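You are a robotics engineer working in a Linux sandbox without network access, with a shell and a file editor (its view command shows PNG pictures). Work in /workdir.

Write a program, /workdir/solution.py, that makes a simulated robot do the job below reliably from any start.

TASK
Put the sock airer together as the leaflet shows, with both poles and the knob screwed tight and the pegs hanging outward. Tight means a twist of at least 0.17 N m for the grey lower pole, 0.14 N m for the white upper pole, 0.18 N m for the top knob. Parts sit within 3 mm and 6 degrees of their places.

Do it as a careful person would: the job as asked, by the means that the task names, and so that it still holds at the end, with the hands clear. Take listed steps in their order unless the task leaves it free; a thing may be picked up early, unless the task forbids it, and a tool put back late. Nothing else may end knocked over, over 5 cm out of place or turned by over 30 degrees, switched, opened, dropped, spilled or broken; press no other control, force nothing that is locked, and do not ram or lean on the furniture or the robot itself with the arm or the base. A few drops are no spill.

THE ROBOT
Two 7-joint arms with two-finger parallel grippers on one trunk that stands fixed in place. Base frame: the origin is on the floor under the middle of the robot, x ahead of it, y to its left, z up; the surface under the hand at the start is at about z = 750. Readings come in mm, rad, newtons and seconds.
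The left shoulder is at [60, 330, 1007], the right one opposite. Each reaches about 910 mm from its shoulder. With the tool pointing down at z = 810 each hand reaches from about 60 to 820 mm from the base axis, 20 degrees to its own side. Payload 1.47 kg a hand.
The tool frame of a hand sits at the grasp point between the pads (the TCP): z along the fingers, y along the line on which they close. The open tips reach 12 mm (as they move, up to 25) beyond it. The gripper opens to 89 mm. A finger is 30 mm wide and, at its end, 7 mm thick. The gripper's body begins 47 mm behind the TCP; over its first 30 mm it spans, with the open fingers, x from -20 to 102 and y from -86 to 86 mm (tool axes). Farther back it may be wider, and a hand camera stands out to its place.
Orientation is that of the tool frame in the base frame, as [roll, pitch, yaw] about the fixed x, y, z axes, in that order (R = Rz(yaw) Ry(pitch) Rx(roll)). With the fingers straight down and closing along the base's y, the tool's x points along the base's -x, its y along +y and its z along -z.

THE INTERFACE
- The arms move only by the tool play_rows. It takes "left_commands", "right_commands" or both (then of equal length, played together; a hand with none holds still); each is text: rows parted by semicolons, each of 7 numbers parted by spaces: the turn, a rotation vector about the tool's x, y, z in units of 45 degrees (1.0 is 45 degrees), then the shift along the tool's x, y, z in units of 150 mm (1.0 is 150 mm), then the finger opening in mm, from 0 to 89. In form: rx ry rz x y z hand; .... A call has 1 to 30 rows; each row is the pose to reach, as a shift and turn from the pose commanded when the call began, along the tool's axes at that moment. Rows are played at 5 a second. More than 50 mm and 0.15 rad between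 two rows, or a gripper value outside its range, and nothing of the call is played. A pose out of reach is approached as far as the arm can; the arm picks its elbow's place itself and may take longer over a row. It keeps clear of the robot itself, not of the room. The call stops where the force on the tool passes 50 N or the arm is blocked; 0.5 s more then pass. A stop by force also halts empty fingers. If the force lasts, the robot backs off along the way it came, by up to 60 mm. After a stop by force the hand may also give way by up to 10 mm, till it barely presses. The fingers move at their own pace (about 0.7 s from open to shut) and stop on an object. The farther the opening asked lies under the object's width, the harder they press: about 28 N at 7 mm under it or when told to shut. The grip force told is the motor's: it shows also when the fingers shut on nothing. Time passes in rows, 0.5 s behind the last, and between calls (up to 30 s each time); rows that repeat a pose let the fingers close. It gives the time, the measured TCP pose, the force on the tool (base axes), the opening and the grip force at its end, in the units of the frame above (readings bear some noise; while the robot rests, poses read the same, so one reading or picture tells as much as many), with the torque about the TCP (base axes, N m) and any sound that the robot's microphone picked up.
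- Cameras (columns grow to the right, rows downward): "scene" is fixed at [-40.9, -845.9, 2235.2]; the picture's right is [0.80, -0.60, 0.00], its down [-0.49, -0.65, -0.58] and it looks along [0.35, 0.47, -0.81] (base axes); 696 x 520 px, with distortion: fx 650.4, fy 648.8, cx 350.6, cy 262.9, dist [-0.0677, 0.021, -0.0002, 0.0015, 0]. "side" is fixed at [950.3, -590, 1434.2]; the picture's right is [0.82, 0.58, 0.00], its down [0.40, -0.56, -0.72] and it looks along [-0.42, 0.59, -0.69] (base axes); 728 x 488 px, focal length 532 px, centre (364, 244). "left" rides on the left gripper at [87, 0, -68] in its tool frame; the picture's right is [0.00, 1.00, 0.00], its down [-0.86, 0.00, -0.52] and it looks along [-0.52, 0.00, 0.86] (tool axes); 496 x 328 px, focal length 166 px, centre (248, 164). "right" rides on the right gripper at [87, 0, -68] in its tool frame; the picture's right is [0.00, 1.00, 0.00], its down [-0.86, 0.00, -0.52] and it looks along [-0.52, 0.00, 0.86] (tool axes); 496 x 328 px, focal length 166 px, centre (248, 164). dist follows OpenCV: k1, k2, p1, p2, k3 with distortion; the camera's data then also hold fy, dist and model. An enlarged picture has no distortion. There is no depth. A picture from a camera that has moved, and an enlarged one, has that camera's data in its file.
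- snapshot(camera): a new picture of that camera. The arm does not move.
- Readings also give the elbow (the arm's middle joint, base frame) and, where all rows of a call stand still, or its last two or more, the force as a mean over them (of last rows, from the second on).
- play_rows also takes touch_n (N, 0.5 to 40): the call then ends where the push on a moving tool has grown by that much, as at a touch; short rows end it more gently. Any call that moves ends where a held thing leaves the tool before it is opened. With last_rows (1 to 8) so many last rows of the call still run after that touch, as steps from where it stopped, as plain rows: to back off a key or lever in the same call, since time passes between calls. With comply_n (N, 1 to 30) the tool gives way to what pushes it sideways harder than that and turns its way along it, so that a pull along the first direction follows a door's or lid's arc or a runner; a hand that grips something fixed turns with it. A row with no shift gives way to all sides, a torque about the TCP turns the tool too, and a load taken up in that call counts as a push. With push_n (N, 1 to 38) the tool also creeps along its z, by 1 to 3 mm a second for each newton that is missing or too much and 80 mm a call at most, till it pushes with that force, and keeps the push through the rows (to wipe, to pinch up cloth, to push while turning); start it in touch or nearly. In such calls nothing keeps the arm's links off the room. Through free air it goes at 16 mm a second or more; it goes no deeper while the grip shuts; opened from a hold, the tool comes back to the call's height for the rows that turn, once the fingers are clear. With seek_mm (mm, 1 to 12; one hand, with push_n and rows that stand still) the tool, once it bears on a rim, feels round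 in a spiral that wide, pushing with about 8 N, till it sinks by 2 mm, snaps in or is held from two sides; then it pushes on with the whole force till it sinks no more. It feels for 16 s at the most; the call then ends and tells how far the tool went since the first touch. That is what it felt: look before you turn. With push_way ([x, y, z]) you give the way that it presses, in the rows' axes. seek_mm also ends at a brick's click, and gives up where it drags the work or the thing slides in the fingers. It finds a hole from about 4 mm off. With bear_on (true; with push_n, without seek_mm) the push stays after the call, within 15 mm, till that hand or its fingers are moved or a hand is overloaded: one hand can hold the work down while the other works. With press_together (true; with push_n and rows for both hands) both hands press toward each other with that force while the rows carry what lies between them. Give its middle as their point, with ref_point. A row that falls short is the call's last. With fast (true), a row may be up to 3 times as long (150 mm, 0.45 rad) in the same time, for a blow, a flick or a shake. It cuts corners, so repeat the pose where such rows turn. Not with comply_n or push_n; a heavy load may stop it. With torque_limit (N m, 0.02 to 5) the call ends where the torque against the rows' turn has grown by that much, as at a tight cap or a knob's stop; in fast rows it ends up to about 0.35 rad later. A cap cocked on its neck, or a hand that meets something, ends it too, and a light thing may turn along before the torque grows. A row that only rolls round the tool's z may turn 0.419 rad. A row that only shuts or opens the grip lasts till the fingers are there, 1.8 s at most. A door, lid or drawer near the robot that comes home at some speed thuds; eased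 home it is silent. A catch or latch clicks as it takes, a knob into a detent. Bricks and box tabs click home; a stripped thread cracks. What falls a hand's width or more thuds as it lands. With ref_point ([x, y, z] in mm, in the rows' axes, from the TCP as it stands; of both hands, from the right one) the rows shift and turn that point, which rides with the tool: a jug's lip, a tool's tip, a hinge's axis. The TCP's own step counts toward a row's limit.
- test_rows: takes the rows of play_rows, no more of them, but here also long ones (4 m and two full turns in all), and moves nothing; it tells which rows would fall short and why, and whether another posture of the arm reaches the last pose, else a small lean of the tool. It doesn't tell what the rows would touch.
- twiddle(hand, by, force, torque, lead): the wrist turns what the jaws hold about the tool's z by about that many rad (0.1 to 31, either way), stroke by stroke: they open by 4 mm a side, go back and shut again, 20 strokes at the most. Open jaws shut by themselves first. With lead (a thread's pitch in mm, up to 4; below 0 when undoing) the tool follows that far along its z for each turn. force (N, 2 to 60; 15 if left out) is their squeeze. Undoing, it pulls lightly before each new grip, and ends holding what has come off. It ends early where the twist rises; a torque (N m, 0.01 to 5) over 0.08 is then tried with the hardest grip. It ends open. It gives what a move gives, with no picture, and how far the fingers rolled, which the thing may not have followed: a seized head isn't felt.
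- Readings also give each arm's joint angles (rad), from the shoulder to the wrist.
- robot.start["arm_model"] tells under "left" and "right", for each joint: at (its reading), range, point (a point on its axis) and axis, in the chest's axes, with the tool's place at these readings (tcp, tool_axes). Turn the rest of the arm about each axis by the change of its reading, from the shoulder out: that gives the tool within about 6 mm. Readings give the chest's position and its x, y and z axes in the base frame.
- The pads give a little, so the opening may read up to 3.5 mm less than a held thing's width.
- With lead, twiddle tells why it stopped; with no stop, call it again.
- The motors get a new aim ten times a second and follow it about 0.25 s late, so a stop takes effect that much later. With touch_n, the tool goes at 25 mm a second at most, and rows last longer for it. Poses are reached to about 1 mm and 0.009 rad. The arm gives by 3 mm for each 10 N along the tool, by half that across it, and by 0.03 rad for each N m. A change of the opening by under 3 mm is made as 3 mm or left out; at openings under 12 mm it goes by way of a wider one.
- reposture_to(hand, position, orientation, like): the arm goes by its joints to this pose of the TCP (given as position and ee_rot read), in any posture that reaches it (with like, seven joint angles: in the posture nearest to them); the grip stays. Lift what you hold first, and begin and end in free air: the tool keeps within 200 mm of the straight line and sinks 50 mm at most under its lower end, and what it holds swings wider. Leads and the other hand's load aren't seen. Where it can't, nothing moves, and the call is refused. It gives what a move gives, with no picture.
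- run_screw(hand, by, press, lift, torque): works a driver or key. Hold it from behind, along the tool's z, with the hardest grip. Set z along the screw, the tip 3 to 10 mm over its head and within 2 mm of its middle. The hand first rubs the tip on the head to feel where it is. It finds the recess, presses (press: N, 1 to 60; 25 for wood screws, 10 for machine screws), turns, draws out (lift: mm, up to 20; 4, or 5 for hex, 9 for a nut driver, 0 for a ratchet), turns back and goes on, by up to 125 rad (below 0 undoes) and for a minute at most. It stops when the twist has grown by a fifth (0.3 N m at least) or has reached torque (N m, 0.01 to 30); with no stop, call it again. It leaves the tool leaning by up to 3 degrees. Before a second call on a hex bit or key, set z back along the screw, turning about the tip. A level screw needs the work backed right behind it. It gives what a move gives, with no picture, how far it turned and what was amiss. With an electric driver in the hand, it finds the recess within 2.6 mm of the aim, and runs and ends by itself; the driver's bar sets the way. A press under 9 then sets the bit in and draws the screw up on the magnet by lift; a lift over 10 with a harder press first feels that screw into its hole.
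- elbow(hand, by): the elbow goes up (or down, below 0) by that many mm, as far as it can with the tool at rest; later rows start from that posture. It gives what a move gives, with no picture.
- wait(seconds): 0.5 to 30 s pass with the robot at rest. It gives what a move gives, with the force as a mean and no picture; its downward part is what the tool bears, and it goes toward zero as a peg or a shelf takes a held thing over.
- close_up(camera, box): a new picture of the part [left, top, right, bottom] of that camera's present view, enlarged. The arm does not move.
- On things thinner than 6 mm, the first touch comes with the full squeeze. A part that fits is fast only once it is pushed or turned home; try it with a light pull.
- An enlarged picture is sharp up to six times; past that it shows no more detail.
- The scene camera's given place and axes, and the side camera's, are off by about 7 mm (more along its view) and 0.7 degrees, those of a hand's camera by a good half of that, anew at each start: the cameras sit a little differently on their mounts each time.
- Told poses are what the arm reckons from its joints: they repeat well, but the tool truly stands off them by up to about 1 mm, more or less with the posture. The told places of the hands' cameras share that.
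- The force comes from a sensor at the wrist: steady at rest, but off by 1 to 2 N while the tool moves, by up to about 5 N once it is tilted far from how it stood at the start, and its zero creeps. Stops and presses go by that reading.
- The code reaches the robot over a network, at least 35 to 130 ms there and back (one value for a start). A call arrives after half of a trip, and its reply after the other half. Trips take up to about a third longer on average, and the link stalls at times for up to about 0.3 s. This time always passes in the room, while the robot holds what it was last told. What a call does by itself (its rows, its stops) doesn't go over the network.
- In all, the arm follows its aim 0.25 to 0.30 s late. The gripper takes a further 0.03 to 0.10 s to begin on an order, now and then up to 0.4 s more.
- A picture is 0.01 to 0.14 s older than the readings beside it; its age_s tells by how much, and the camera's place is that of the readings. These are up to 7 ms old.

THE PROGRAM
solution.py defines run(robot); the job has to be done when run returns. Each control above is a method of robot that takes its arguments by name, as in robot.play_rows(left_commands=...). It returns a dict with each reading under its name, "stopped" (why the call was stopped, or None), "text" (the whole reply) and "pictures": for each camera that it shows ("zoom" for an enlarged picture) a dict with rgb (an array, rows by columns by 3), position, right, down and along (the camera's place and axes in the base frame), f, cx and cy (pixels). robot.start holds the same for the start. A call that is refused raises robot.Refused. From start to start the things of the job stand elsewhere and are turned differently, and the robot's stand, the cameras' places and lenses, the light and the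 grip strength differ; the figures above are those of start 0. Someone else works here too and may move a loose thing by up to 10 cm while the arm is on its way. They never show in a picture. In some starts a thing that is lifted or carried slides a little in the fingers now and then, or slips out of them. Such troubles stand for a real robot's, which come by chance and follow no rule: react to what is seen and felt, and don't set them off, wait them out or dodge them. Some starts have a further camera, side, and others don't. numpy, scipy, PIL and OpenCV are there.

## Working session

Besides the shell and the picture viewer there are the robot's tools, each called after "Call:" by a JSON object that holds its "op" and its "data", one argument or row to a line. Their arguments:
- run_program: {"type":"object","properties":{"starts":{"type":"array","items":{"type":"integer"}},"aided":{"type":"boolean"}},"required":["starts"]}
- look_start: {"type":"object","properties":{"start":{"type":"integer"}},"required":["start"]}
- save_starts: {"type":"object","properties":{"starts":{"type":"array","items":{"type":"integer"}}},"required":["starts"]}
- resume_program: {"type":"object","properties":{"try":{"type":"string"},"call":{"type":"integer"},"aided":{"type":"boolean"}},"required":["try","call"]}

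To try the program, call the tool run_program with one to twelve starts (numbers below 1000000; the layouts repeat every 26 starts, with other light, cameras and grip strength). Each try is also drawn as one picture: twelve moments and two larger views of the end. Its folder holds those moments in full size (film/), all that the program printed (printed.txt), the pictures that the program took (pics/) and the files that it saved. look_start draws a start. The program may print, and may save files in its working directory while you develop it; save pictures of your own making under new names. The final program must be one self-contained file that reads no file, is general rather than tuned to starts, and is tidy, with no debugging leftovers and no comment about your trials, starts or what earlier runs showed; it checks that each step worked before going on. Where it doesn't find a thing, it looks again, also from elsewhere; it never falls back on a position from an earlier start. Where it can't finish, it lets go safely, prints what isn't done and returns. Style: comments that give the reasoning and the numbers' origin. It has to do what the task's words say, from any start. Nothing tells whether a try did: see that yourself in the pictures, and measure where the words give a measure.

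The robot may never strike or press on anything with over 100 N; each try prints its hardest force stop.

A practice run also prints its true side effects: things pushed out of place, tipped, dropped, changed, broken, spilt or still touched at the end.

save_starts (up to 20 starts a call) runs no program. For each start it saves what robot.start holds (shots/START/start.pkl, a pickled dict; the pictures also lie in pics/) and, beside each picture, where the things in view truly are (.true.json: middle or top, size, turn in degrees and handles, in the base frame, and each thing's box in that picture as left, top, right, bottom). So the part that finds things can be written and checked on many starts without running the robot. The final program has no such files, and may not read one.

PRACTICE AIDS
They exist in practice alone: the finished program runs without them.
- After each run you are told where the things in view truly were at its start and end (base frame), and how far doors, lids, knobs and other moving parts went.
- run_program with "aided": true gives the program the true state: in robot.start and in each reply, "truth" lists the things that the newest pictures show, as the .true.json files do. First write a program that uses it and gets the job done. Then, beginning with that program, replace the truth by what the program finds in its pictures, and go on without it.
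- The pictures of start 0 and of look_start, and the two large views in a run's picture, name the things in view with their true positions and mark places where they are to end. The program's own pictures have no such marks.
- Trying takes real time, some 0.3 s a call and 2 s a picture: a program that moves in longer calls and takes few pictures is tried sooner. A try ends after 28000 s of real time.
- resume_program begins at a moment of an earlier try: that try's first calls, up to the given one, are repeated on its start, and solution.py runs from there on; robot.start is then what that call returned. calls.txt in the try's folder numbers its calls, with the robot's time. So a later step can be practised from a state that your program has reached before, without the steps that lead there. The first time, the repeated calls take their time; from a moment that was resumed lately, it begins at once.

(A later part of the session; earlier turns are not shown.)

```bash
cd /workdir && wc -l src/*.py && cat src/z_job.py
```

```text
   300 src/a_geom.py
   122 src/b_shapes.py
   326 src/c_vision.py
   205 src/d_robot.py
   181 src/e_scene.py
    80 src/f_grasps.py
   218 src/g_survey.py
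   221 src/h_handle.py
   382 src/z_job.py
  2035 total
# ----------------------------------------------------------------------------------------
# The job.
# ----------------------------------------------------------------------------------------
class Step:
    """A step of the leaflet: parts of a shape go down over depth mm onto a base, to their seats
    in the airer's frame. Threaded parts stop short by their thread and are then twisted tight."""

    def __init__(self, shape, base, height, depth, radius=0.0, twist=0.0):
        self.shape, self.base, self.depth, self.twist = shape, base, depth, twist
        self.seats = [spin @ shift(radius, 0, height) for spin in SIXTHS[:6 if radius else 1]]


# Each height is that of the parts under it.
STEPS = [Step(DISH, FOOT, 16, 18), Step(LOWER, FOOT, 20, 14, twist=0.17), Step(UPPER, LOWER, 90, 13, twist=0.14),
         Step(HUB, UPPER, 155, 58), Step(ARM, HUB, 175, 26, radius=22), Step(DISC, UPPER, 185, 28),
         Step(KNOB, UPPER, 201, 12, twist=0.18), Step(PEG, ARM, 185, 15, radius=120)]
THREAD = 9.0            # mm, at most, by which a threaded part stands proud before it is turned
TWIST_MARGIN = 0.07     # N m: the wrist's torque reading is off by up to 0.03
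LOW = (45, 58, 70)      # degrees off the vertical from which a camera sees under a hovering part
PASS_COST = 1.5         # what passing a part to the other hand counts, against an awkward grasp


class Job(Handling):
    def __init__(self, robot):
        super().__init__(robot)
        self.seats = {}         # where each fitted part belongs
        self.mishaps = Trouble, robot.Refused

    # -- getting ready --
    def survey(self):
        self.loose = []
        self.find_fixtures()
        self.calibrate()
        self.seats[self.fitted[0]] = np.eye(4)
        self.take_stock(self.left, [DISH, HUB, DISC, KNOB, LOWER, UPPER])
        self.take_stock(self.right, [ARM, PEG])
        self.fixtures = [body for body in self.fixtures if body.shape is not UNSURVEYED]

    def site(self):
        """Where the foot is best drawn to: both hands have to reach over the whole airer, whose
        arms should not roof over the parts that are needed after them."""
        now = self.airer.T[:3, 3]
        front = self.rack.T[0, 3] + TABLE_CORNER[0] + 90      # its rim 15 mm from the table's edge
        later = [body.middle[:2] for body in self.loose if body.shape in (DISC, KNOB, PEG)]

        def cost(spot):
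            far = sum(max(0, norm(spot[:2] - hand.shoulder[:2]) - 530) for hand in self.hands)
            return far + 2 * max([0] + [210 - norm(spot[:2] - part) for part in later]) + 0.2 * norm(spot - now)

        spots = lattice((front, now[1] - 60, TABLE_Z), (max(front, now[0]), now[1] + 60, TABLE_Z), 10).reshape(-1, 3)
        for spot in sorted([now, *spots], key=cost):
            way = [Body(FOOT, pose(place)) for place in np.linspace(spot, now, 6, endpoint=False)]
            if spot is now or all(foot.gap(body, 15) > 12 for foot in way for body in self.fixtures + self.loose):
                return spot

    def draw_foot(self):
        """Slides the foot to its site. It is too heavy to lift; a pad pushes its stud, which lies
        loosely between the fingers, so that the hand may lean for reach."""
        for _ in range(3):
            foot, way = self.fitted[0], self.site() - self.airer.T[:3, 3]
            note("DRAW", way)  #DEV
            if norm(way) < 25:
                return
            hands = self.hands[::1 if foot.middle[1] > 0 else -1]
            for lean, hand, k in itertools.product((0, 0.17, 0.3), hands, (1, -1)):
                approach = apply(turn(lean * unit(cross(foot.middle - hand.shoulder, Z))), -Z)
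                T = frame_zy(apply(foot.world, (20 + 18 * lean) * Z) - tip_of(20) * approach, approach, k * way)
                access = self.access(hand, T, 12, [-HOVER * approach, way, way / 2], foot)
                if access:
                    break
            else:
                raise Trouble("the foot is out of reach")
            self.reach(hand, T @ shift(z=-HOVER), 20, access[1])
            before = foot.middle
            if self.refit_airer([hand.look(before, 85)]) and norm(foot.middle - before) < 4:
                if not hand.line(T, 4, touch_n=TOUCH):
                    hand.line(pose(way + 14 * unit(way)) @ T, 5, touch_n=25)    # 6 mm of play, and the arm gives 8
                    if hand.force @ unit(way) < -4:                             # the foot drags with about 10 N
                        self.airer.T = shift(*(hand.T - T)[:2, 3] - 6 * unit(way)[:2]) @ self.airer.T
                    hand.line(pose(-5 * unit(way)) @ hand.T)
                hand.line(hand.T @ shift(z=-HOVER), 10)
            self.find_airer()
        raise Trouble("the foot does not follow the hand")

    # -- fetching a part --
    def free_seats(self, step):
        return [seat for seat in step.seats if not any(self.seats[body] is seat for body in self.fitted)]

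    def fitting(self, hand, grasp, step):
        """A free seat that the hand reaches with that grasp while the other can watch: the seat,
        the tool's pose there, the opening and the joints above it; or None.

        Arms go on from the left, so as not to roof over the rack. Pegs go on from the right,
        since those that are passed to the left hand find the seats on the left easiest.
        """
        options = [(seat, self.airer.T @ seat @ spin @ grasp.T)
                   for seat in self.free_seats(step) * grasp.final for spin in spins_of(step.shape)]

        def cost(option):
            outward = apply(self.airer.T, option[0][:3, 3]) - hand.shoulder
            order = outward[1] / 15 if step.shape is PEG else -norm(outward) / 30
            return angle(option[1][:2, 0], outward[:2]) / 2 - 3 * option[1][:2, 2] @ unit(outward[:2]) + order

        for seat, T in sorted(options, key=cost):
            ways = [(step.depth + 30) * Z, -HOVER * T[:3, 2]]
            # Lining up may lean the tool by 4 degrees, which moves the wrist by 20 mm.
            if all(hand.chain.may_reach(pose(way) @ T, 20) for way in ways):
                if access := self.access(hand, T, grasp.width, ways, need=0.5):
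                    with hand.supposed(access[1]), hand.other.supposed(hand.other.home_joints):
                        watched = step.shape is not PEG or any(
                            q is not hand.other.q for _, q in self.viewpoints(hand.other, self.mouth(step, seat), leans=LOW))
                    if watched:
                        return seat, T, *access
        return None

    def planner(self, step):
        """Gives plan(hand, grasp, passes): the next move on the way from that grasp to a seat
        with just so many passes from hand to hand, or None."""
        firm = sorted(grasps_of(step.shape), key=lambda grasp: grasp.cost + angle(grasp.T[:3, 2], -Z) * grasp.final)
        firm = [grasp for grasp in firm if step.shape is not PEG or grasp.cost < 0.7]

        @functools.cache
        def plan(hand, grasp, passes):
            if not passes:
                return self.fitting(hand, grasp, step)
            for taken in firm:
                if norm(taken.pads - grasp.pads) > 25 * (step.shape is PEG) and plan(hand.other, taken, passes - 1):
                    for spin in spins_of(step.shape)[::2]:
                        if meeting := self.meeting(hand, grasp, taken.spun(spin)):
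                            return taken.spun(spin), *meeting
            return None

        return plan

    def take(self, step, plan):
        """Picks up the part of that step that is easiest to bring to a seat."""
        if not any(body.shape is step.shape for body in self.loose):
            self.search(step.shape)
        parts = sorted((body for body in self.loose if body.shape is step.shape),
                       key=lambda body: norm(body.middle - self.airer.T[:3, 3]))
        for body in parts:
            options = [(cost + PASS_COST * passes, passes, *pick) for cost, *pick in self.picks(body) for passes in range(4)]
            accesses = {}
            for _, passes, hand, grasp, T in sorted(options, key=lambda option: option[0]):
                if passes or grasp.final:
                    if id(T) not in accesses:
                        accesses[id(T)] = self.access(hand, T, grasp.width, [-HOVER * T[:3, 2], HOVER * Z], body)
                    # For want of a plan with up to two passes, the part is taken to be set down in the open.
                    if (accesses[id(T)] and (passes == 3 or plan(hand, grasp, passes))
                            and self.route(hand, T @ shift(z=-HOVER), accesses[id(T)][1], False)):
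                        return self.pick(hand, body, grasp, T, *accesses[id(T)])
            note("no grasp", body, len(accesses), sum(map(bool, accesses.values())))  #DEV
        any(self.drag_out(body) for body in parts if body.shape in (PEG, DISC) or abs(body.world[2, 2]) < 0.5)
        for body in parts:
            self.lose(body)
        raise Trouble(f"there is no getting at the {step.shape.name}")

    def fetch(self, step):
        """Gets a part of that step into a hand that can fit it; gives the hand and the fitting."""
        if not any(hand.held for hand in self.hands):
            self.take(step, self.planner(step))
        for _ in range(4):
            hand, plan = self.left if self.left.held else self.right, self.planner(step)
            grasp = Grasp(inv(hand.held.T), hand.width, final=hand.grasp.final)
            if fitting := plan(hand, grasp, 0):
                return hand, *fitting
            passing = plan(hand, grasp, 1) or plan(hand, grasp, 2)
            if not passing:
                break
            self.hand_over(hand, *passing)
        self.set_down(self.left if self.left.held else self.right)
        raise Trouble(f"the {step.shape.name} cannot be fitted as it is held")

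    # -- fitting it --
    def mouth(self, step, seat):
        """The top of what a part goes down over."""
        return apply(self.airer.T @ seat, step.depth * Z)

    def base_of(self, step, seat):
        return min((body for body in self.fitted if body.shape is step.base),
                   key=lambda body: norm(body.middle - apply(self.airer.T, seat[:3, 3])))

    def place_of(self, step, seat, body):
        """Where a part belongs, going by its base as that was measured. A round part keeps its turn."""
        base = self.base_of(step, seat)
        place = base.world @ inv(self.seats[base]) @ seat
        if len(step.seats) > 1:
            return place
        return pose(place[:3, 3]) @ swing(body.world[:3, 2], place[:3, 2]) @ pose(R=body.world[:3, :3])

    def line_up(self, hand, step, seat):
        """Measures the held part and its base in the same pictures, so that the errors of the
        arms' readings cancel, and gives the tool's pose with the part seated."""
        body, base = hand.held, self.base_of(step, seat)
        point, radius = self.mouth(step, seat), max(55, body.shape.radius + 10)
        but = [body, *self.fitted] * (body.shape is not PEG)        # only a post is small enough to be hidden
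        views = [hand.look(point, radius) or hand.look()]
        for enough in (LIKELY, DOUBTFUL):
            views += self.look_round(hand.other, point, radius, 2, but=but, seen=views, leans=LOW)
            found = self.refit_airer(views)
            if found and self.measure(body, views) > enough:
                break
        else:
            hand.line(shift(z=HOVER) @ hand.aim, 10)
            if not found:
                self.find_airer()
            raise Trouble(f"the {body.shape.name if found else 'airer'} is not where it was")
        if base.shape is ARM:       # it has 2 degrees of play in its slot
            fit([base], views, {base: (0.005, 0.02, 0.03, 0.5, 0.2, 0.3)}, FINE, [body, *self.fitted])
        free = {view.station: STATION_SLACK for view in views[1:]}
        free |= {body: (0.1, 3) if views[1:] else (0.005, 0.3), self.airer: (1e-4, 1e-4, 0.02, 2, 2, 0.5),
                 base: (0.015 if len(step.seats) > 1 else 0.002, 0.3)}
        near = [other for other in self.fitted if other is base or other.distance(point[None], 99)[0] < 60]
        fit([body, *near], views, free, (2, 1.5, 1, 0.7, 0.7), self.fitted)
        note("lined up", len(views), body.quality, hand.grasp.T @ body.T, "base", base.quality, inv(self.seats[base]) @ base.T, self.airer.T[2, 3])  #DEV
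        return self.place_of(step, seat, body) @ inv(body.T)

    def insert(self, hand, step, T):
        """Lowers the held part to T by feel. If it lands on a rim, it feels round for the way in; but
        rubbing would turn the wheel, so an arm or a peg is lifted and set down anew a little aside."""
        def proud():
            return hand.T[2, 3] - T[2, 3] - THREAD * bool(step.twist)

        for aside in (np.zeros(3), *0.9 * circle(6 * (len(step.seats) > 1))):
            if aside.any():
                hand.line(shift(z=step.depth + 3 - proud()) @ hand.T, 3)
            hand.trim(pose(aside + (step.depth + 3) * Z) @ T, step=3, touch_n=TOUCH)
            hand.line(shift(z=-6) @ hand.aim, 1, touch_n=3) or hand.line(shift(z=-step.depth) @ hand.aim, 2, touch_n=4)
            note("proud", (hand.T - T)[:3, 3], hand.force)  #DEV
            if proud() < 2.5:
                break
        if proud() > 2.5 and len(step.seats) == 1:
            hand.play([hand.aim] * 2, push_n=6, seek_mm=2.5, push_way=(-hand.T[2, :3]).tolist())
            note("proud after seek", (hand.T - T)[:3, 3])  #DEV
        if proud() > 3 or hand.width < 1.5:
            hand.line(shift(z=T[2, 3] + step.depth + 20 - hand.T[2, 3]) @ hand.T, 4, touch_n=12)
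            raise Trouble(f"the {step.shape.name} does not go down")

    def sits(self, hand, step, body, proud):
        """Whether a part is seen in its place, at most proud mm over it. In doubt, the hand looks from more sides."""
        seat, others = self.seats[body], self.fitted
        point, radius = apply(self.place_of(step, seat, body), body.shape.middle), max(55, body.shape.radius + 15)
        views = [view for view in (hand.look(point, radius), hand.other.look(point, radius)) if view]
        for again in (False, True):
            if again:
                views += self.look_round(hand, point, radius, 2, but=self.fitted, seen=views, leans=(45, 58))
            self.fitted = [other for other in others if other is not body]
            self.refit_airer(views, [body])
            self.fitted, place = others, self.place_of(step, seat, body)
            starts = [shift(z=z) @ place @ shake for shake in shakes_of(body.shape)[:1 + 5 * (again or body.shape is HUB)]
                      for z in (0, 5, 10, step.depth)]
            self.measure(body, views, [inv(self.airer.T) @ T for T in starts])
            off = inv(self.place_of(step, seat, body)) @ body.world
            note("INSPECT", body, len(views), off, "z %.1f" % body.T[2, 3])  #DEV
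            # No part has more than 1 mm of play: one that has missed stands aside by its stud's width.
            if (body.quality > (DOUBTFUL if again else LIKELY) and off[2, 3] < proud and norm(off[:2, 3]) < 5
                    and norm(turn_of(off)) < (5.5 if body.shape is PEG else 8) * DEG):
                return True
        if body.quality < DOUBTFUL:
            self.lose(body)
            raise Trouble(f"the {step.shape.name} is not on the airer")
        return False

    def take_off(self, body, why):
        """Counts a badly fitted part as loose, to be picked up anew."""
        self.fitted.remove(body)
        body.ride_on(None)
        self.loose.append(body)
        raise Trouble(f"the {body.shape.name} {why}")

    def fit_part(self, step):
        hand, seat, T, opening, q = self.fetch(step)
        body = hand.held
        note("FIT", hand.side, step.shape.name, seat[:3, 3], T)  #DEV
        self.travel(hand, shift(z=step.depth + 30) @ T, q)
        for _ in range(3):
            if hand.line(shift(z=step.depth + 9) @ T, 5, touch_n=TOUCH):
                hand.line(shift(z=8) @ hand.T)
            guess, T = T, self.line_up(hand, step, seat)
            if apart(guess, T)[0] < 6 and apart(guess, T)[1] < 0.1:
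                break
        self.insert(hand, step, T)
        self.let_go(hand, opening, self.airer)
        self.fitted.append(body)
        self.seats[body] = seat
        # Till the knob clamps them, arms droop by 4 degrees, which lifts their hooks and the disc by 1.5 mm.
        if not self.sits(hand, step, body, 3 + THREAD * bool(step.twist)):
            self.take_off(body, "does not sit in its place")
        if body.shape is HUB:       # the airer's frame turns with its slots
            self.airer.T = pose(self.airer.T[:3, 3]) @ turn(heading(body.world) * Z)
        if len(step.seats) == 1 and not step.twist:
            body.T = seat

    def tighten(self, step):
        """Screws a part down from straight above till the twist is reached, and sees that it is down."""
        body = next(body for body in self.fitted if body.shape is step.shape)
        grasp = grasps_of(step.shape)[0]
        axis = apply(body.world, grasp.pads)
        options = [(hand, shift(*axis[:2], body.world[2, 3]) @ spin @ grasp.T)
                   for hand in sorted(self.hands, key=lambda hand: norm(hand.T[:3, 3] - axis))
                   for spin in sorted(spins_of(step.shape), key=lambda spin: -(spin @ grasp.T)[0, 0])]
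        for hand, T in options:
            if access := self.access(hand, T, grasp.width, [HOVER * Z], body, need=0.5):
                break
        else:
            raise Trouble(f"the {step.shape.name} is out of reach")
        if step.shape is KNOB:      # the arms may swing round with it
            self.go_home(hand.other)
        self.reach(hand, shift(z=HOVER) @ T, *access)
        tight, stopped = False, hand.line(T, 4, touch_n=TOUCH)
        for _ in range(4):
            if not stopped:
                reply = hand.call("twiddle", hand=hand.side, by=18, force=20, torque=step.twist + TWIST_MARGIN, lead=1.25)
                tight = "rose to the torque" in reply["text"]
                stopped = reply["stopped"] or "stopped:" in reply["text"]
        self.let_go(hand, access[0])
        if not self.sits(hand, step, body, 2.5) or not tight:
            raise Trouble(f"the {step.shape.name} is not screwed tight")
        for body in self.fitted:        # all are clamped now
            body.T = self.seats[body]

    # -- the whole --
    def recover(self):
        """After trouble: sees what the hands still hold, and how."""
        for hand in self.hands:
            if hand.held:
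                hand.fingers(0)
                if hand.width < 1.5:
                    self.lose(hand.held)
                else:
                    self.check_held(hand)

    def persist(self, action, *arguments, attempts=8):
        for attempt in range(attempts):
            try:
                if attempt:
                    self.recover()
                return action(*arguments)
            except self.mishaps:
                note("TROUBLE", sys.exc_info()[1])  #DEV
                if attempt == attempts - 1:
                    raise

    def assemble(self):
        self.persist(self.survey)
        checkpoint(self, "survey")  #DEV
        self.persist(self.draw_foot)
        self.build()

    def build(self):
        for step in STEPS:
            while self.free_seats(step):
                checkpoint(self, step.shape.name[:4] + str(len(self.free_seats(step))))  #DEV
                self.persist(self.fit_part, step)
                if step.twist:
                    checkpoint(self, step.shape.name[:4] + "t")  #DEV
                    self.persist(self.tighten, step)
        # A push of 2 N on an arm's end may have undone a thread. The knob's twist passes through all three.
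        checkpoint(self, "last")  #DEV
        self.persist(self.tighten, next(step for step in STEPS if step.shape is KNOB))
        checkpoint(self, "end")  #DEV

    def leave(self):
        """Sets down what the hands still hold, and takes them clear."""
        for hand in sorted(self.hands, key=lambda hand: not hand.held):
            with contextlib.suppress(*self.mishaps):
                if hand.held:
                    self.set_down(hand)
                self.go_home(hand)


def run(robot):
    job = Job(robot)
    globals()["_SCENE"] = job  #DEV
    try:
        job.assemble()
        print("The airer is put together.")
    except job.mishaps as mishap:
        left = [f"{len(job.free_seats(step))} x {step.shape.name}" for step in STEPS if job.free_seats(step)]
        print(f"Not done: {mishap}. Still to fit: {', '.join(left) or 'nothing'}. The threads have not had their last check.")
    finally:
        job.leave()
```

```bash
cd /workdir && cat src/g_survey.py src/h_handle.py
```

```text
# ----------------------------------------------------------------------------------------
# Finding things.
# ----------------------------------------------------------------------------------------
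FLAT = (1e-4, 1e-4, 0.1, 10, 10, 0.4)       # how a thing that stands on the table is free to move
FINE = (6, 4, 3, 2, 1.5, 1, 0.7)            # mm within which edges are looked for, round by round
# Shares of a shape's edges that are found: about 0.9 where it is, under 0.5 where it is not.
SURE, LIKELY, DOUBTFUL = 0.88, 0.7, 0.55


def white_balance(rgb):
    """Gains that turn the table grey: it makes up most of the pixels that are nearly so."""
    pixels = rgb[40:200, 100:400].reshape(-1, 3).astype(float) + 1
    pixels = pixels[(pixels.min(1) > 0.72 * pixels.max(1)) & (pixels.mean(1) > min(60, np.median(pixels)))]
    return 1 / np.median(pixels / pixels.mean(1)[:, None], 0) if len(pixels) else 1.0


def find_flat(shape, views, low, high, yaws=(0,), step=6.0, others=()):
    """The likeliest place of a thing that stands on the table."""
    lies = [shift(z=TABLE_Z) @ turn(yaw * DEG * Z) for yaw in yaws]
    guesses = [Body(shape, T) for _, T in sweep(shape, lies, views, low, high, others, step, most=3)]
    for body in guesses:
        fit([body], views, {body: FLAT}, (12, 9, 6, 4, 3, 2), others)
    return max(guesses, key=lambda body: body.quality)


def lies_of(shape, fallen):
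    """How a part may rest, at a height halfway between the table's and a board's."""
    turns = [np.eye(4), turn(np.pi * X)][:1 + fallen] * (shape is not ARM)
    if fallen and shape not in (DISH, DISC):
        turns += [turn(yaw * DEG * Z) @ turn(k * np.pi / 2 * X)
                  for yaw in range(0, 360, 12) for k in (1, -1)[:1 + (shape is ARM)]]
    return [shift(z=TABLE_Z + BOARD_THICK / 2 - Body(shape, T).lowest) @ T for T in (T @ pose(-shape.middle) for T in turns)]


def shakes_of(shape):
    """Changes of pose from which a fit is begun anew, in case it has settled on the wrong edges."""
    spins = [turn(yaw * DEG * Z) for yaw in range(0, 60 if shape is HUB else 1, 10)]
    return spins + [T for way in (Z, -Z, X, -X, Y, -Y) for T in (about(shape.middle, turn(8 / shape.radius * way)), pose(5 * way))]


class Survey(Scene):
    def measure(self, body, views, starts=None):
        """Fits one body, from as many of the starts as it takes, and gives the fit's quality.
        Of fits that are about equally good, that from the earliest start counts.

        Views from a single station hardly tell depth, so there the body stays near its start.
        """
        slack = (0.15, 5) if len({view.station for view in views}) > 1 else (0.005, 0.3)
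        others = [other for other in self.things
                  if other is not body and norm(other.middle - body.middle) < other.shape.radius + 200]
        results = []
        for body.T in starts or [body.T @ shake for shake in shakes_of(body.shape)]:
            results.append((fit([body], views, {body: slack}, FINE, others), body.T))
            if body.quality > SURE + 0.06 * (body.shape is HUB):        # its outline fits at any turn
                break
        best = max(quality for quality, _ in results)
        body.quality, body.T = next(result for result in results if result[0] > best - (0.04 if body.shape is not HUB else 1e-6))
        return body.quality

    def lay_down(self, body):
        """Takes a part into the list of loose ones, its height evened to what it lies on."""
        for level in (TABLE_Z, TABLE_Z + BOARD_THICK):
            if abs(body.lowest - level) < 2.5 and not (body.shape is ARM and body.T[2, 2] > 0.9):
                body.T = shift(z=level - body.lowest) @ body.T
        self.loose.append(body)
        note("found", body)  #DEV

    def overviews(self, hand, aside=0.0):
        """Views over one hand's half of the table from three places, each with enlarged tiles."""
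        views, y = [], (self.board.T[1, 3] + self.rack.T[1, 3]) / 2 - 30
        for x, out, z, lean in ((470, 130, 1100, 14), (620, 280, 1080, 0), (450, 400, 1100, 14)):
            wide = self.overview(hand, (x - abs(aside) / 2, y + hand.sign * (out + aside), z), lean)
            if wide:
                tiles = [hand.look((x, y + hand.sign * (270 + aside), TABLE_Z), 135) for x in (470, 700)]
                views += filter(None, [wide, *tiles])
        return views

    def find_fixtures(self):
        views, self.fixtures = [], [Body(UNSURVEYED, shift(z=TABLE_Z))]
        for hand in self.hands:
            hand.line(shift(z=max(0, 1090 - hand.T[2, 3])) @ hand.T)
            self.go_home(hand)
        for hand in self.hands:
            hand.gains = white_balance(self.overview(hand, (480, 140 * hand.sign, 1120), 22).rgb)
            views.append(hand.look())
        foot = find_flat(FOOT, views, (400, -300), (850, 300), step=5)
        y = foot.T[1, 3]
        leaflet = find_flat(LEAFLET, views, (650, y - 250), (1000, y + 250), range(-32, 33, 4))
        self.board = find_flat(BOARD, views[:1], (420, y + 150), (750, y + 450), range(-12, 13, 3))
        self.rack = find_flat(RACK, views[1:], (420, y - 350), (750, y - 80), range(-12, 13, 3))
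        self.fixtures = [leaflet, self.board, self.rack, Body(TROLLEY, pose(self.board.T[:3, 3])),
                         Body(LAUNDRY, pose(self.rack.T[:3, 3])), *self.fixtures]
        self.airer.T = pose(foot.T[:3, 3])
        self.fitted = [Body(FOOT, np.eye(4), self.airer)]
        note(foot, *self.fixtures)  #DEV
        return views

    def calibrate(self):
        """Finds how the cameras sit on the hands, from views of the foot and of the fingertips."""
        foot, views, tips = self.fitted[0], [], []
        for hand in self.hands:
            for roll, bearing, lean in ((0, 180, 42), (-100, 130, 35), (-50, 180, 8), (30, 110, 42), (110, 190, 25)):
                for less in (1, 0.7, 0.4):
                    slant = (35 + less * (lean - 35)) * DEG     # 260 mm up, the fingers clear the poles
                    T = gaze(foot.middle, 260 / np.cos(slant), np.pi + hand.sign * less * (bearing - 180) * DEG,
                             slant, hand.sign * roll * less * DEG)
                    if self.visit(hand, T, hand.chain.posture(T, swivels=[0.0]), 12):
                        views += [hand.look(foot.middle, 85), hand.look(foot.middle, 20)]
                        break
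            self.overview(hand, foot.middle + (-170, 0, 290), 0)
            for opening, sides in ((30, [0]), (WIDE_OPEN, [-47, 47])):
                hand.fingers(opening)
                seen = [hand.look(apply(hand.T, (0, y, tip_of(opening) - 14)), 26) for y in sides]
                for view in seen:
                    view.own, view.station = [], Frame(shift(1e4 * (1 + len(tips))))
                    tips.append(Body(fingertips(hand.width), view.station.T))
                views += seen
        free = {hand.mount: (0.005, 2.5) for hand in self.hands} | {self.airer: (1e-4, 1e-4, 1e-4, 10, 10, 0.3)}
        free |= {view.station: STATION_SLACK for view in views if view.own}
        fit([foot, *tips], views, free, (10, 8, 6, 4, 3, 2, 1.5, 1, 1, 0.7))
        note("calibrated", len(views), foot, [round(float(b.quality), 2) for b in tips], *[inv(CAMERA_MOUNT) @ h.mount.T for h in self.hands])  #DEV

    def missing(self, shape):
        parts = self.loose + self.fitted + [hand.held for hand in self.hands if hand.held]
        return (6 if shape in (ARM, PEG) else 1) - sum(body.shape is shape for body in parts)

    def find(self, shape, views, low, high, fallen=False):
        """Adds the parts of a shape that the views show between low and high (x, y) to the loose ones."""
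        low = np.maximum(low, self.rack.T[:2, 3] + TABLE_CORNER - (15, 60))
        if shape is PEG:
            guesses = find_tinted(PEG, views, low, high, self.things, self.missing(PEG) + 1)
        elif shape is ARM and not fallen:
            guesses = [Body(ARM, self.rack.T @ shift(x, 50.5, 28) @ turn(-90 * DEG * Z)) for x in range(-125, 126, 50)]
        else:
            wide = list({view.station: view for view in sorted(views, key=lambda v: -v.f)}.values())
            guesses = [Body(shape, T) for _, T in sweep(shape, lies_of(shape, fallen), wide, low, high,
                                                        self.loose + self.fitted, most=10 if fallen else 4)]
        for body in guesses:
            near = best_views(views, body.middle, shape.radius)
            if self.measure(body, near, [body.T]) > 0.4 or shape is ARM:
                self.measure(body, near)
        for body in sorted(guesses, key=lambda body: -body.quality):
            alone = all(other.distance(body.middle[None])[0] > 1 and body.gap(other, 1) > -3.5
                        for other in self.loose + self.fitted)
            if body.quality > DOUBTFUL and body.lowest > TABLE_Z - 4 and alone and self.missing(shape):
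                self.lay_down(body)

    def take_stock(self, hand, shapes, aside=0.0, fallen=False):
        """Looks for parts all over one hand's half of the table."""
        views, fixture = self.overviews(hand, aside), self.board if hand is self.left else self.rack
        fit([fixture], [view for view in views if view.f < 1.2 * FOCAL], {fixture: FLAT}, (9, 6, 4, 3, 2, 1))
        for shape in shapes:
            self.find(shape, views, fixture.middle[:2] - (230, 310), fixture.middle[:2] + (340, 310), fallen)

    def look_for(self, shape, spot, span):
        """Looks for a part within span of a spot, from three sides."""
        spot = np.array([*spot[:2], TABLE_Z + 15])
        views = self.look_round(self.hands_for(spot)[0], spot, span + shape.radius, 3, 190 + span, spread=40)
        for fallen in (False, True)[:1 + (shape is not PEG)]:
            if len(views) > 1 and self.missing(shape):
                self.find(shape, views, spot[:2] - span, spot[:2] + span, fallen)

    def search(self, shape):
        """Looks for a part: round the place where one was last seen, then all over, then from elsewhere."""
        def searches():
            for spot in reversed(self.last_seen.pop(shape, [])):
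                yield self.look_for(shape, spot, 125)
            for aside, hand in itertools.product((0, -90, 70), self.hands[::-1 if shape in (ARM, PEG) else 1]):
                yield self.take_stock(hand, [shape], aside, fallen=aside != 0)

        if not any(body.shape is shape for _ in searches() for body in self.loose):
            raise Trouble(f"the {shape.name} is nowhere to be seen")

    def lose(self, body):
        """Strikes a part from the scene, as it is not where it was thought to be."""
        note("LOST", body)  #DEV
        self.last_seen.setdefault(body.shape, []).append(body.middle)
        self.loose, self.fitted = ([other for other in bodies if other is not body] for bodies in (self.loose, self.fitted))
        for hand in self.hands:
            hand.held = None if hand.held is body else hand.held

    def refit_airer(self, views, blockers=()):
        """Follows the airer, which may have slid a little, and its hub, which turns freely at first.
        It counts as there if one of its parts shows clearly. White edges are easily mistaken, while
        of the foot little but a dark stud on a dark ground shows under the dish."""
        blockers = [*blockers, *self.fitted, *(hand.held for hand in self.hands if hand.held)]
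        wheel = [body for body in self.fitted if body.shape in (HUB, ARM)]
        start, results = shift(z=TABLE_Z - self.airer.T[2, 3]) @ self.airer.T, []
        for yaw in sorted(range(-30, 31, 5), key=abs) if wheel else ():
            self.airer.T = start @ turn(yaw * DEG * Z)
            results.append((fit(wheel, views, {self.airer: FLAT}, (6, 4, 2, 1.5, 1), blockers) - abs(yaw) / 1000, self.airer.T))
            if results[-1][0] > (0.75 if wheel[2:] else 0.92):
                break
        self.airer.T = max(results, key=lambda result: result[0], default=(0, start))[1]
        parts = [body for body in self.fitted if body.shape is not PEG]
        fit(parts, views, {self.airer: FLAT}, FINE[3:] if wheel else FINE, blockers)
        found = any(body.quality > (0.4 if body.shape is FOOT else LIKELY if body.shape.tint == "white" else DOUBTFUL)
                    for body in parts)
        if not found:
            self.airer.T = start
        note("airer", found, self.airer.T, len(results), [round(float(b.quality), 2) for b in parts])  #DEV
        return found

    def find_airer(self):
        """Finds the airer anew by its foot, from high enough to clear it wherever it stands."""
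        middle, far = self.airer.T[:3, 3], round(320 + self.fitted[-1].middle[2] - TABLE_Z)
        for span, hand in itertools.product((130, 260), self.hands[::1 if middle[1] > 0 else -1]):
            views = self.look_round(hand.other if hand.held else hand, middle, span + 40, 3, far, self.fitted,
                                    leans=(12, 30), spread=30)
            if views:
                foot = find_flat(FOOT, views, middle[:2] - span, middle[:2] + span, step=4)
                self.airer.T = shift(*foot.T[:2, 3] - self.airer.T[:2, 3]) @ self.airer.T
                if self.refit_airer(views):
                    return
        self.airer.T = pose(middle, self.airer.T[:3, :3])
        raise Trouble("the airer is not to be seen")


# ----------------------------------------------------------------------------------------
# Handling: taking, passing and setting down.
# ----------------------------------------------------------------------------------------
HOVER = 45.0        # the last mm before a grasp are gone straight, by feel
TOUCH = 6.0         # N: well over the 1 to 2 N by which the force is off while the tool moves


class Handling(Survey):
    def access(self, hand, T, width, ways, part=None, need=1.0, spares=(12, 7, 4), but=None):
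        """Whether the hand can shut on a part or open at T, coming and going along the ways.

        Gives the widest opening that is clear and the joints at the first way's far end, or None.
        """
        obstacles = [body for body in self.bodies if body not in (part, but)]
        shut = [Body(gripper(round(width)), pose(share * way) @ T) for way in ways for share in (0.25, 0.5, 1)]
        if not hand.chain.may_reach(T) or self.gap([Body(shut[0].shape, T), *shut], obstacles, 3, need) < need:
            return None
        for spare in spares:
            opening = min(WIDE_OPEN, round(width + 2 * spare))
            movers = [Body(gripper(opening), T @ shift(z=-back)) for back in (0, 10, 25, HOVER)]
            if self.gap(movers, obstacles + [part] * bool(part), 3, need) >= need:
                q = hand.chain.posture(*[pose(way) @ T for way in ways], T)
                if q is None or min(self.limb_gap(hand, joints, False) for joints in (q, hand.chain.solve(T, q))) < 8:
                    return None
                return opening, q
        return None

    def reach(self, hand, T, opening, q):
        """Travels to T with that opening, by way of home if the fingers have no room for it where they are."""
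        if self.gap([Body(gripper(opening), hand.T)], self.obstacles(hand)) < 5:
            self.go_home(hand)
        hand.fingers(opening)
        self.travel(hand, T, q)

    def picks(self, body):
        """The ways worth trying to take a part where it lies: cost, hand, grasp and tool pose."""
        skews = (0, 0.2, -0.2) if body.shape is PEG else (0,)       # a peg rolls that far as the pads shut on it
        for grasp, spin in itertools.product(grasps_of(body.shape), spins_of(body.shape)):
            square = body.world @ spin @ grasp.T
            for skew, hand in itertools.product(skews, self.hands) if square[2, 2] < -0.55 else ():
                T = shift(z=11 * abs(skew)) @ square @ about(tip_of(grasp.width) * Z, turn(skew * X))
                outward = T[:3, 3] - hand.shoulder
                failed = any(far < 8 and turned < 0.25 for far, turned in (apart(T, other) for other in self.misses))
                if hand.chain.may_reach(T, 10) and (not skew or grasp.width < 15) and not failed:
                    awkward = angle(T[:3, 2], -Z) + 0.1 * angle(T[:2, 0], outward[:2]) ** 2 + 8 * abs(skew)
                    yield grasp.cost + awkward + max(0, -hand.sign * T[1, 3]) / 100, hand, grasp, T

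    def close_on(self, hand, T, grasp, body):
        """Goes the last way to T by feel and shuts the fingers; backs off if the part is not between them."""
        opening, began = hand.opening, T @ shift(z=5 - HOVER)
        stopped = hand.line(began, touch_n=TOUCH) or hand.line(T, 4, touch_n=TOUCH)
        if stopped and apart(hand.T, T)[0] < 3:     # the tips have met what the part lies on
            stopped = hand.line(hand.T @ shift(z=-1))
        if not stopped:
            hand.fingers(0)
        if stopped or not max(1.5, grasp.width - 5) < hand.width < grasp.width + 6:
            width = hand.width
            hand.fingers(opening)
            hand.line(began, 10)
            self.misses.append(T)
            raise Trouble(f"the fingers {'met something' if stopped else f'shut to {width} mm'} at the {body.shape.name}")
        body.ride_on(hand)
        hand.held, hand.grasp = body, grasp

    def pick(self, hand, body, grasp, T, opening, q):
        note("PICK", hand.side, body, "w", grasp.width, "cost", grasp.cost, grasp.final, T, opening)  #DEV
        self.reach(hand, T @ shift(z=-HOVER), opening, q)
        # It may have been moved meanwhile. Its height is known, so one picture tells where it is.
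        ground = Frame(pose(body.middle))
        body.ride_on(ground)
        relative = inv(ground.T) @ T
        quality = fit([body], [hand.look(body.middle, body.shape.radius + 5)], {ground: (0.005, 0.005, *FLAT[2:])},
                      FINE, self.things)
        body.ride_on(None)
        moved = (ground.T @ relative - T)[:3, 3]
        note("hover", quality, moved, heading(ground.T) / DEG)  #DEV
        try:
            if quality < DOUBTFUL or norm(moved) > 5:
                raise Trouble(f"the {body.shape.name} is not where it was")
            self.close_on(hand, ground.T @ relative if body.shape in (ARM, PEG) else pose(moved) @ T, grasp, body)
        except Trouble:
            self.lose(body)
            raise
        self.loose.remove(body)
        # The pads centre and square what they shut on.
        planned = min((inv(spin @ grasp.T) for spin in spins_of(body.shape)), key=lambda T: apart(T, body.T)[1])
        starts = [planned, body.T]
        stopped = hand.line(shift(z=15) @ hand.aim, 3, touch_n=12) or hand.line(shift(z=HOVER - 15) @ hand.aim, 10)
        if stopped:
            raise Trouble(f"lifting the {body.shape.name} was stopped: {stopped}")
        self.check_held(hand, starts)

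    def drag_out(self, body):
        """Slides a part that the fingers cannot get round to where they best can, under the shut
        fingertips; tells whether there was a way to."""
        others = [other for other in self.bodies if other is not body]
        middle = apply(body.world, (17, 0, -10) if body.shape is PEG else body.shape.middle)    # a peg, on its clip
        top = middle + 99 * Z * (1 - body.entry(middle + 99 * Z, middle[None], 0)[0])
        picks = sorted(self.picks(body), key=lambda pick: pick[0])[:75:3]

        def gain(way):
            path = (Body(body.shape, pose(share * way + 4 * Z) @ body.world) for share in (0.3, 0.6, 1))
            if self.edge_distance(top + way) < min(45, self.edge_distance(top)) or self.gap(list(path), others, 1) < 0:
                return -np.inf
            room = [self.gap([Body(gripper(min(WIDE_OPEN, round(grasp.width + 14))), pose(way + 3 * Z) @ T)], others, 5, 3)
                    for _, _, grasp, T in picks]
            return np.sum(np.array(room) > 3) - norm(way) / 20

        ways = [far * (self.rack.T @ turn(yaw * DEG * Z))[:3, 0] for far in (20, 35, 55, 80) for yaw in range(0, 360, 30)]
        ways = sorted(zip(map(gain, ways), ways), key=lambda way: -way[0])
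        for (worth, way), lean in itertools.product(ways[:12], (0, 0.3, 0.6)):
            for hand, yaw in itertools.product(self.hands_for(top), (90, -90, 0, 45, -45)) if worth > -np.inf else ():
                toward = unit((top - self.airer.T[:3, 3] if lean > 0.5 else hand.shoulder - top) * (1, 1, 0))
                T = pose(top) @ turn(lean * cross(Z, toward)) @ turn(yaw * DEG * Z) @ DOWN
                T = T @ shift(9 * np.sign(T[:3, 0] @ (toward if lean else way)), 0, -tip_of(0))
                access = self.access(hand, shift(z=3) @ T, 0, [-HOVER * T[:3, 2], way], spares=[0], but=body)
                if access and self.gap([Body(gripper(0), pose(way + 3 * Z) @ T)], others) > 2:
                    note("DRAG", hand.side, body, way, T, worth)  #DEV
                    self.reach(hand, shift(z=3) @ T @ shift(z=-HOVER), *access)
                    if hand.line(T @ shift(z=-14), 5, touch_n=TOUCH) or hand.line(T @ shift(z=4), 1, touch_n=3):
                        hand.line(pose(way) @ hand.aim, 3, push_n=4)
                    hand.line(hand.T @ shift(z=-HOVER), 10)
                    return True
        return False

    def check_held(self, hand, starts=()):
        """Measures how a part sits in the fingers. The hand's own camera sees the plane in which
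        it may slide edge-on, so it can only confirm; if it does not, the other hand has to look."""
        body = hand.held
        before, starts = body.T, [*starts, body.T]
        views = [hand.look(body.middle, body.shape.radius + 8)]
        if self.measure(body, views, starts) < LIKELY:
            body.T, middle = before, apply(hand.T, tip_of(hand.width) * Z)
            views += self.look_round(hand.other, middle, 1.6 * body.shape.radius, 2, 280, [body], views, leans=(50, 70))
            starts += [starts[0] @ shake for shake in shakes_of(body.shape)]
            if body.shape.tint in ("orange", "teal", "blue"):
                starts += [inv(hand.T) @ T for _, T in carve(body.shape, views, middle, 0.7 * body.shape.radius, self.things)]
            pivots = [about(tip_of(hand.width) * Z, turn(a * DEG * Y)) @ before for a in (25, -25, 45, -45, 70, -70)]
            self.measure(body, views, starts + pivots)
        note("held", body.quality, len(views), inv(before) @ body.T)  #DEV
        if body.quality < DOUBTFUL:
            body.T = before
            self.set_down(hand)
            raise Trouble(f"how the {body.shape.name} sits in the fingers is not to be seen")

    def let_go(self, hand, opening, carrier=None):
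        """Opens the fingers, by a little first so as not to flick the part, and backs off."""
        if hand.held and hand.held.carrier is hand:
            hand.held.ride_on(carrier)
        hand.held = None
        hand.fingers(min(opening, hand.width + 8))
        hand.aim = hand.T
        hand.fingers(opening)
        hand.line(hand.aim @ shift(z=-HOVER), 10)

    def meeting(self, giver, given, taken):
        """Where the part is best passed on, above the airer's top: its pose, and each arm's joints; or None."""
        taker = giver.other
        if norm(given.pads - taken.pads) < 15 or any(
                Body(gripper(min(WIDE_OPEN, round(given.width + more))), given.T).gap(
                    Body(gripper(min(WIDE_OPEN, round(taken.width + 20 - more))), taken.T), 5) < 4 for more in (0, 20)):
            return None
        middle = (given.pads + taken.pads) / 2
        facing = swing(given.T[:3, 2] - taken.T[:3, 2], -giver.sign * Y) @ pose(-middle)
        x, y = self.airer.T[:2, 3]
        poses = [shift(x + 20, y / 2 + aside, 1050) @ turn(yaw * DEG * Z) @ turn(roll * DEG * Y) @ facing
                 for aside in (-90, 0) for yaw in (0, 25, -25) for roll in range(0, 360, 30)]
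        ahead = unit(0.4 * X - Z)
        for P in sorted(poses, key=lambda P: -round(apply(P, middle + given.T[:3, 2] + taken.T[:3, 2]) @ ahead - apply(P, middle) @ ahead, 1))[:36]:
            A, B = P @ given.T, P @ taken.T
            qa = giver.chain.posture(A, A @ shift(z=-HOVER))
            qb = None if qa is None else taker.chain.posture(B @ shift(z=-HOVER), B)
            if qb is not None:
                limbs = giver.chain.limbs(qa)[:, None] - taker.chain.limbs(taker.chain.solve(B, qb))
                hands = [Body(gripper(WIDE_OPEN), T) for T in (A, B)]
                if min((norm(limbs) - LIMB_RADII - LIMB_RADII[:, None]).min(), self.gap(hands, self.bodies),
                       self.limb_gap(giver, qa, False), self.limb_gap(taker, qb, False)) > 20:
                    return P, qa, qb
        return None

    def hand_over(self, giver, taken, P, qa, qb):
        body, taker = giver.held, giver.other
        note("PASS", giver.side, body.shape.name, "to w", taken.width, taken.T, taken.final, P)  #DEV
        if self.hand_gap(giver, qa, 25) < 25:
            self.go_home(taker)
        self.travel(giver, P @ inv(body.T), qa)
        self.reach(taker, P @ taken.T @ shift(z=-HOVER), min(WIDE_OPEN, round(taken.width + 20)), qb)
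        before = body.T
        self.measure(body, [hand.look(body.middle, body.shape.radius + 5) for hand in (taker, giver)])
        note("passing", body.quality, inv(before) @ body.T)  #DEV
        if body.quality < DOUBTFUL or apart(before, body.T)[1] > 0.35:
            raise Trouble(f"the {body.shape.name} has shifted in the fingers")
        self.close_on(taker, body.world @ taken.T, taken, body)
        self.let_go(giver, giver.width + 20)
        body.T = inv(taken.T)
        self.check_held(taker)

    def set_down(self, hand):
        """Lowers what the hand holds onto a free spot, upright if it can stand, and lets go."""
        body = hand.held
        tools = [turn(yaw * DEG * Z) @ DOWN for yaw in range(-90, 91, 45)]
        upright = [spin @ inv(body.T) for spin in spins_of(body.shape)[::2]] * (body.shape not in (ARM, PEG))
        spots = lattice(self.rack.T[:2, 3] - (130, 160), self.board.T[:2, 3] + (130, 260), 20).reshape(-1, 2)
        spots = spots[np.argsort(norm(spots - hand.home[:2, 3] - (130, 0)))]
        for group, spot in itertools.product((upright, tools), spots):
            around = circle(12) * (body.shape.radius + 5) + (*spot, TABLE_Z)
            under, over = (np.min([other.distance(around + z * Z) for other in self.bodies], 0) for z in (4, 14))
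            if over.min() < 5 or under.min() < 0 <= under.max():
                continue
            for tool in group:
                placed = Body(body.shape, tool @ body.T)
                T = shift(*spot - placed.middle[:2], TABLE_Z + BOARD_THICK * (under.min() < 0) + 4 - placed.lowest) @ tool
                if access := self.access(hand, T, hand.width, [HOVER * Z, -HOVER * T[:3, 2]]):
                    note("SET DOWN", hand.side, body.shape.name, T)  #DEV
                    self.travel(hand, shift(z=HOVER) @ T, access[1])
                    hand.line(shift(z=-30) @ T, 2, touch_n=4)
                    self.let_go(hand, access[0])
                    return self.lose(body)
        raise Trouble(f"there is no room to set the {body.shape.name} down")
```

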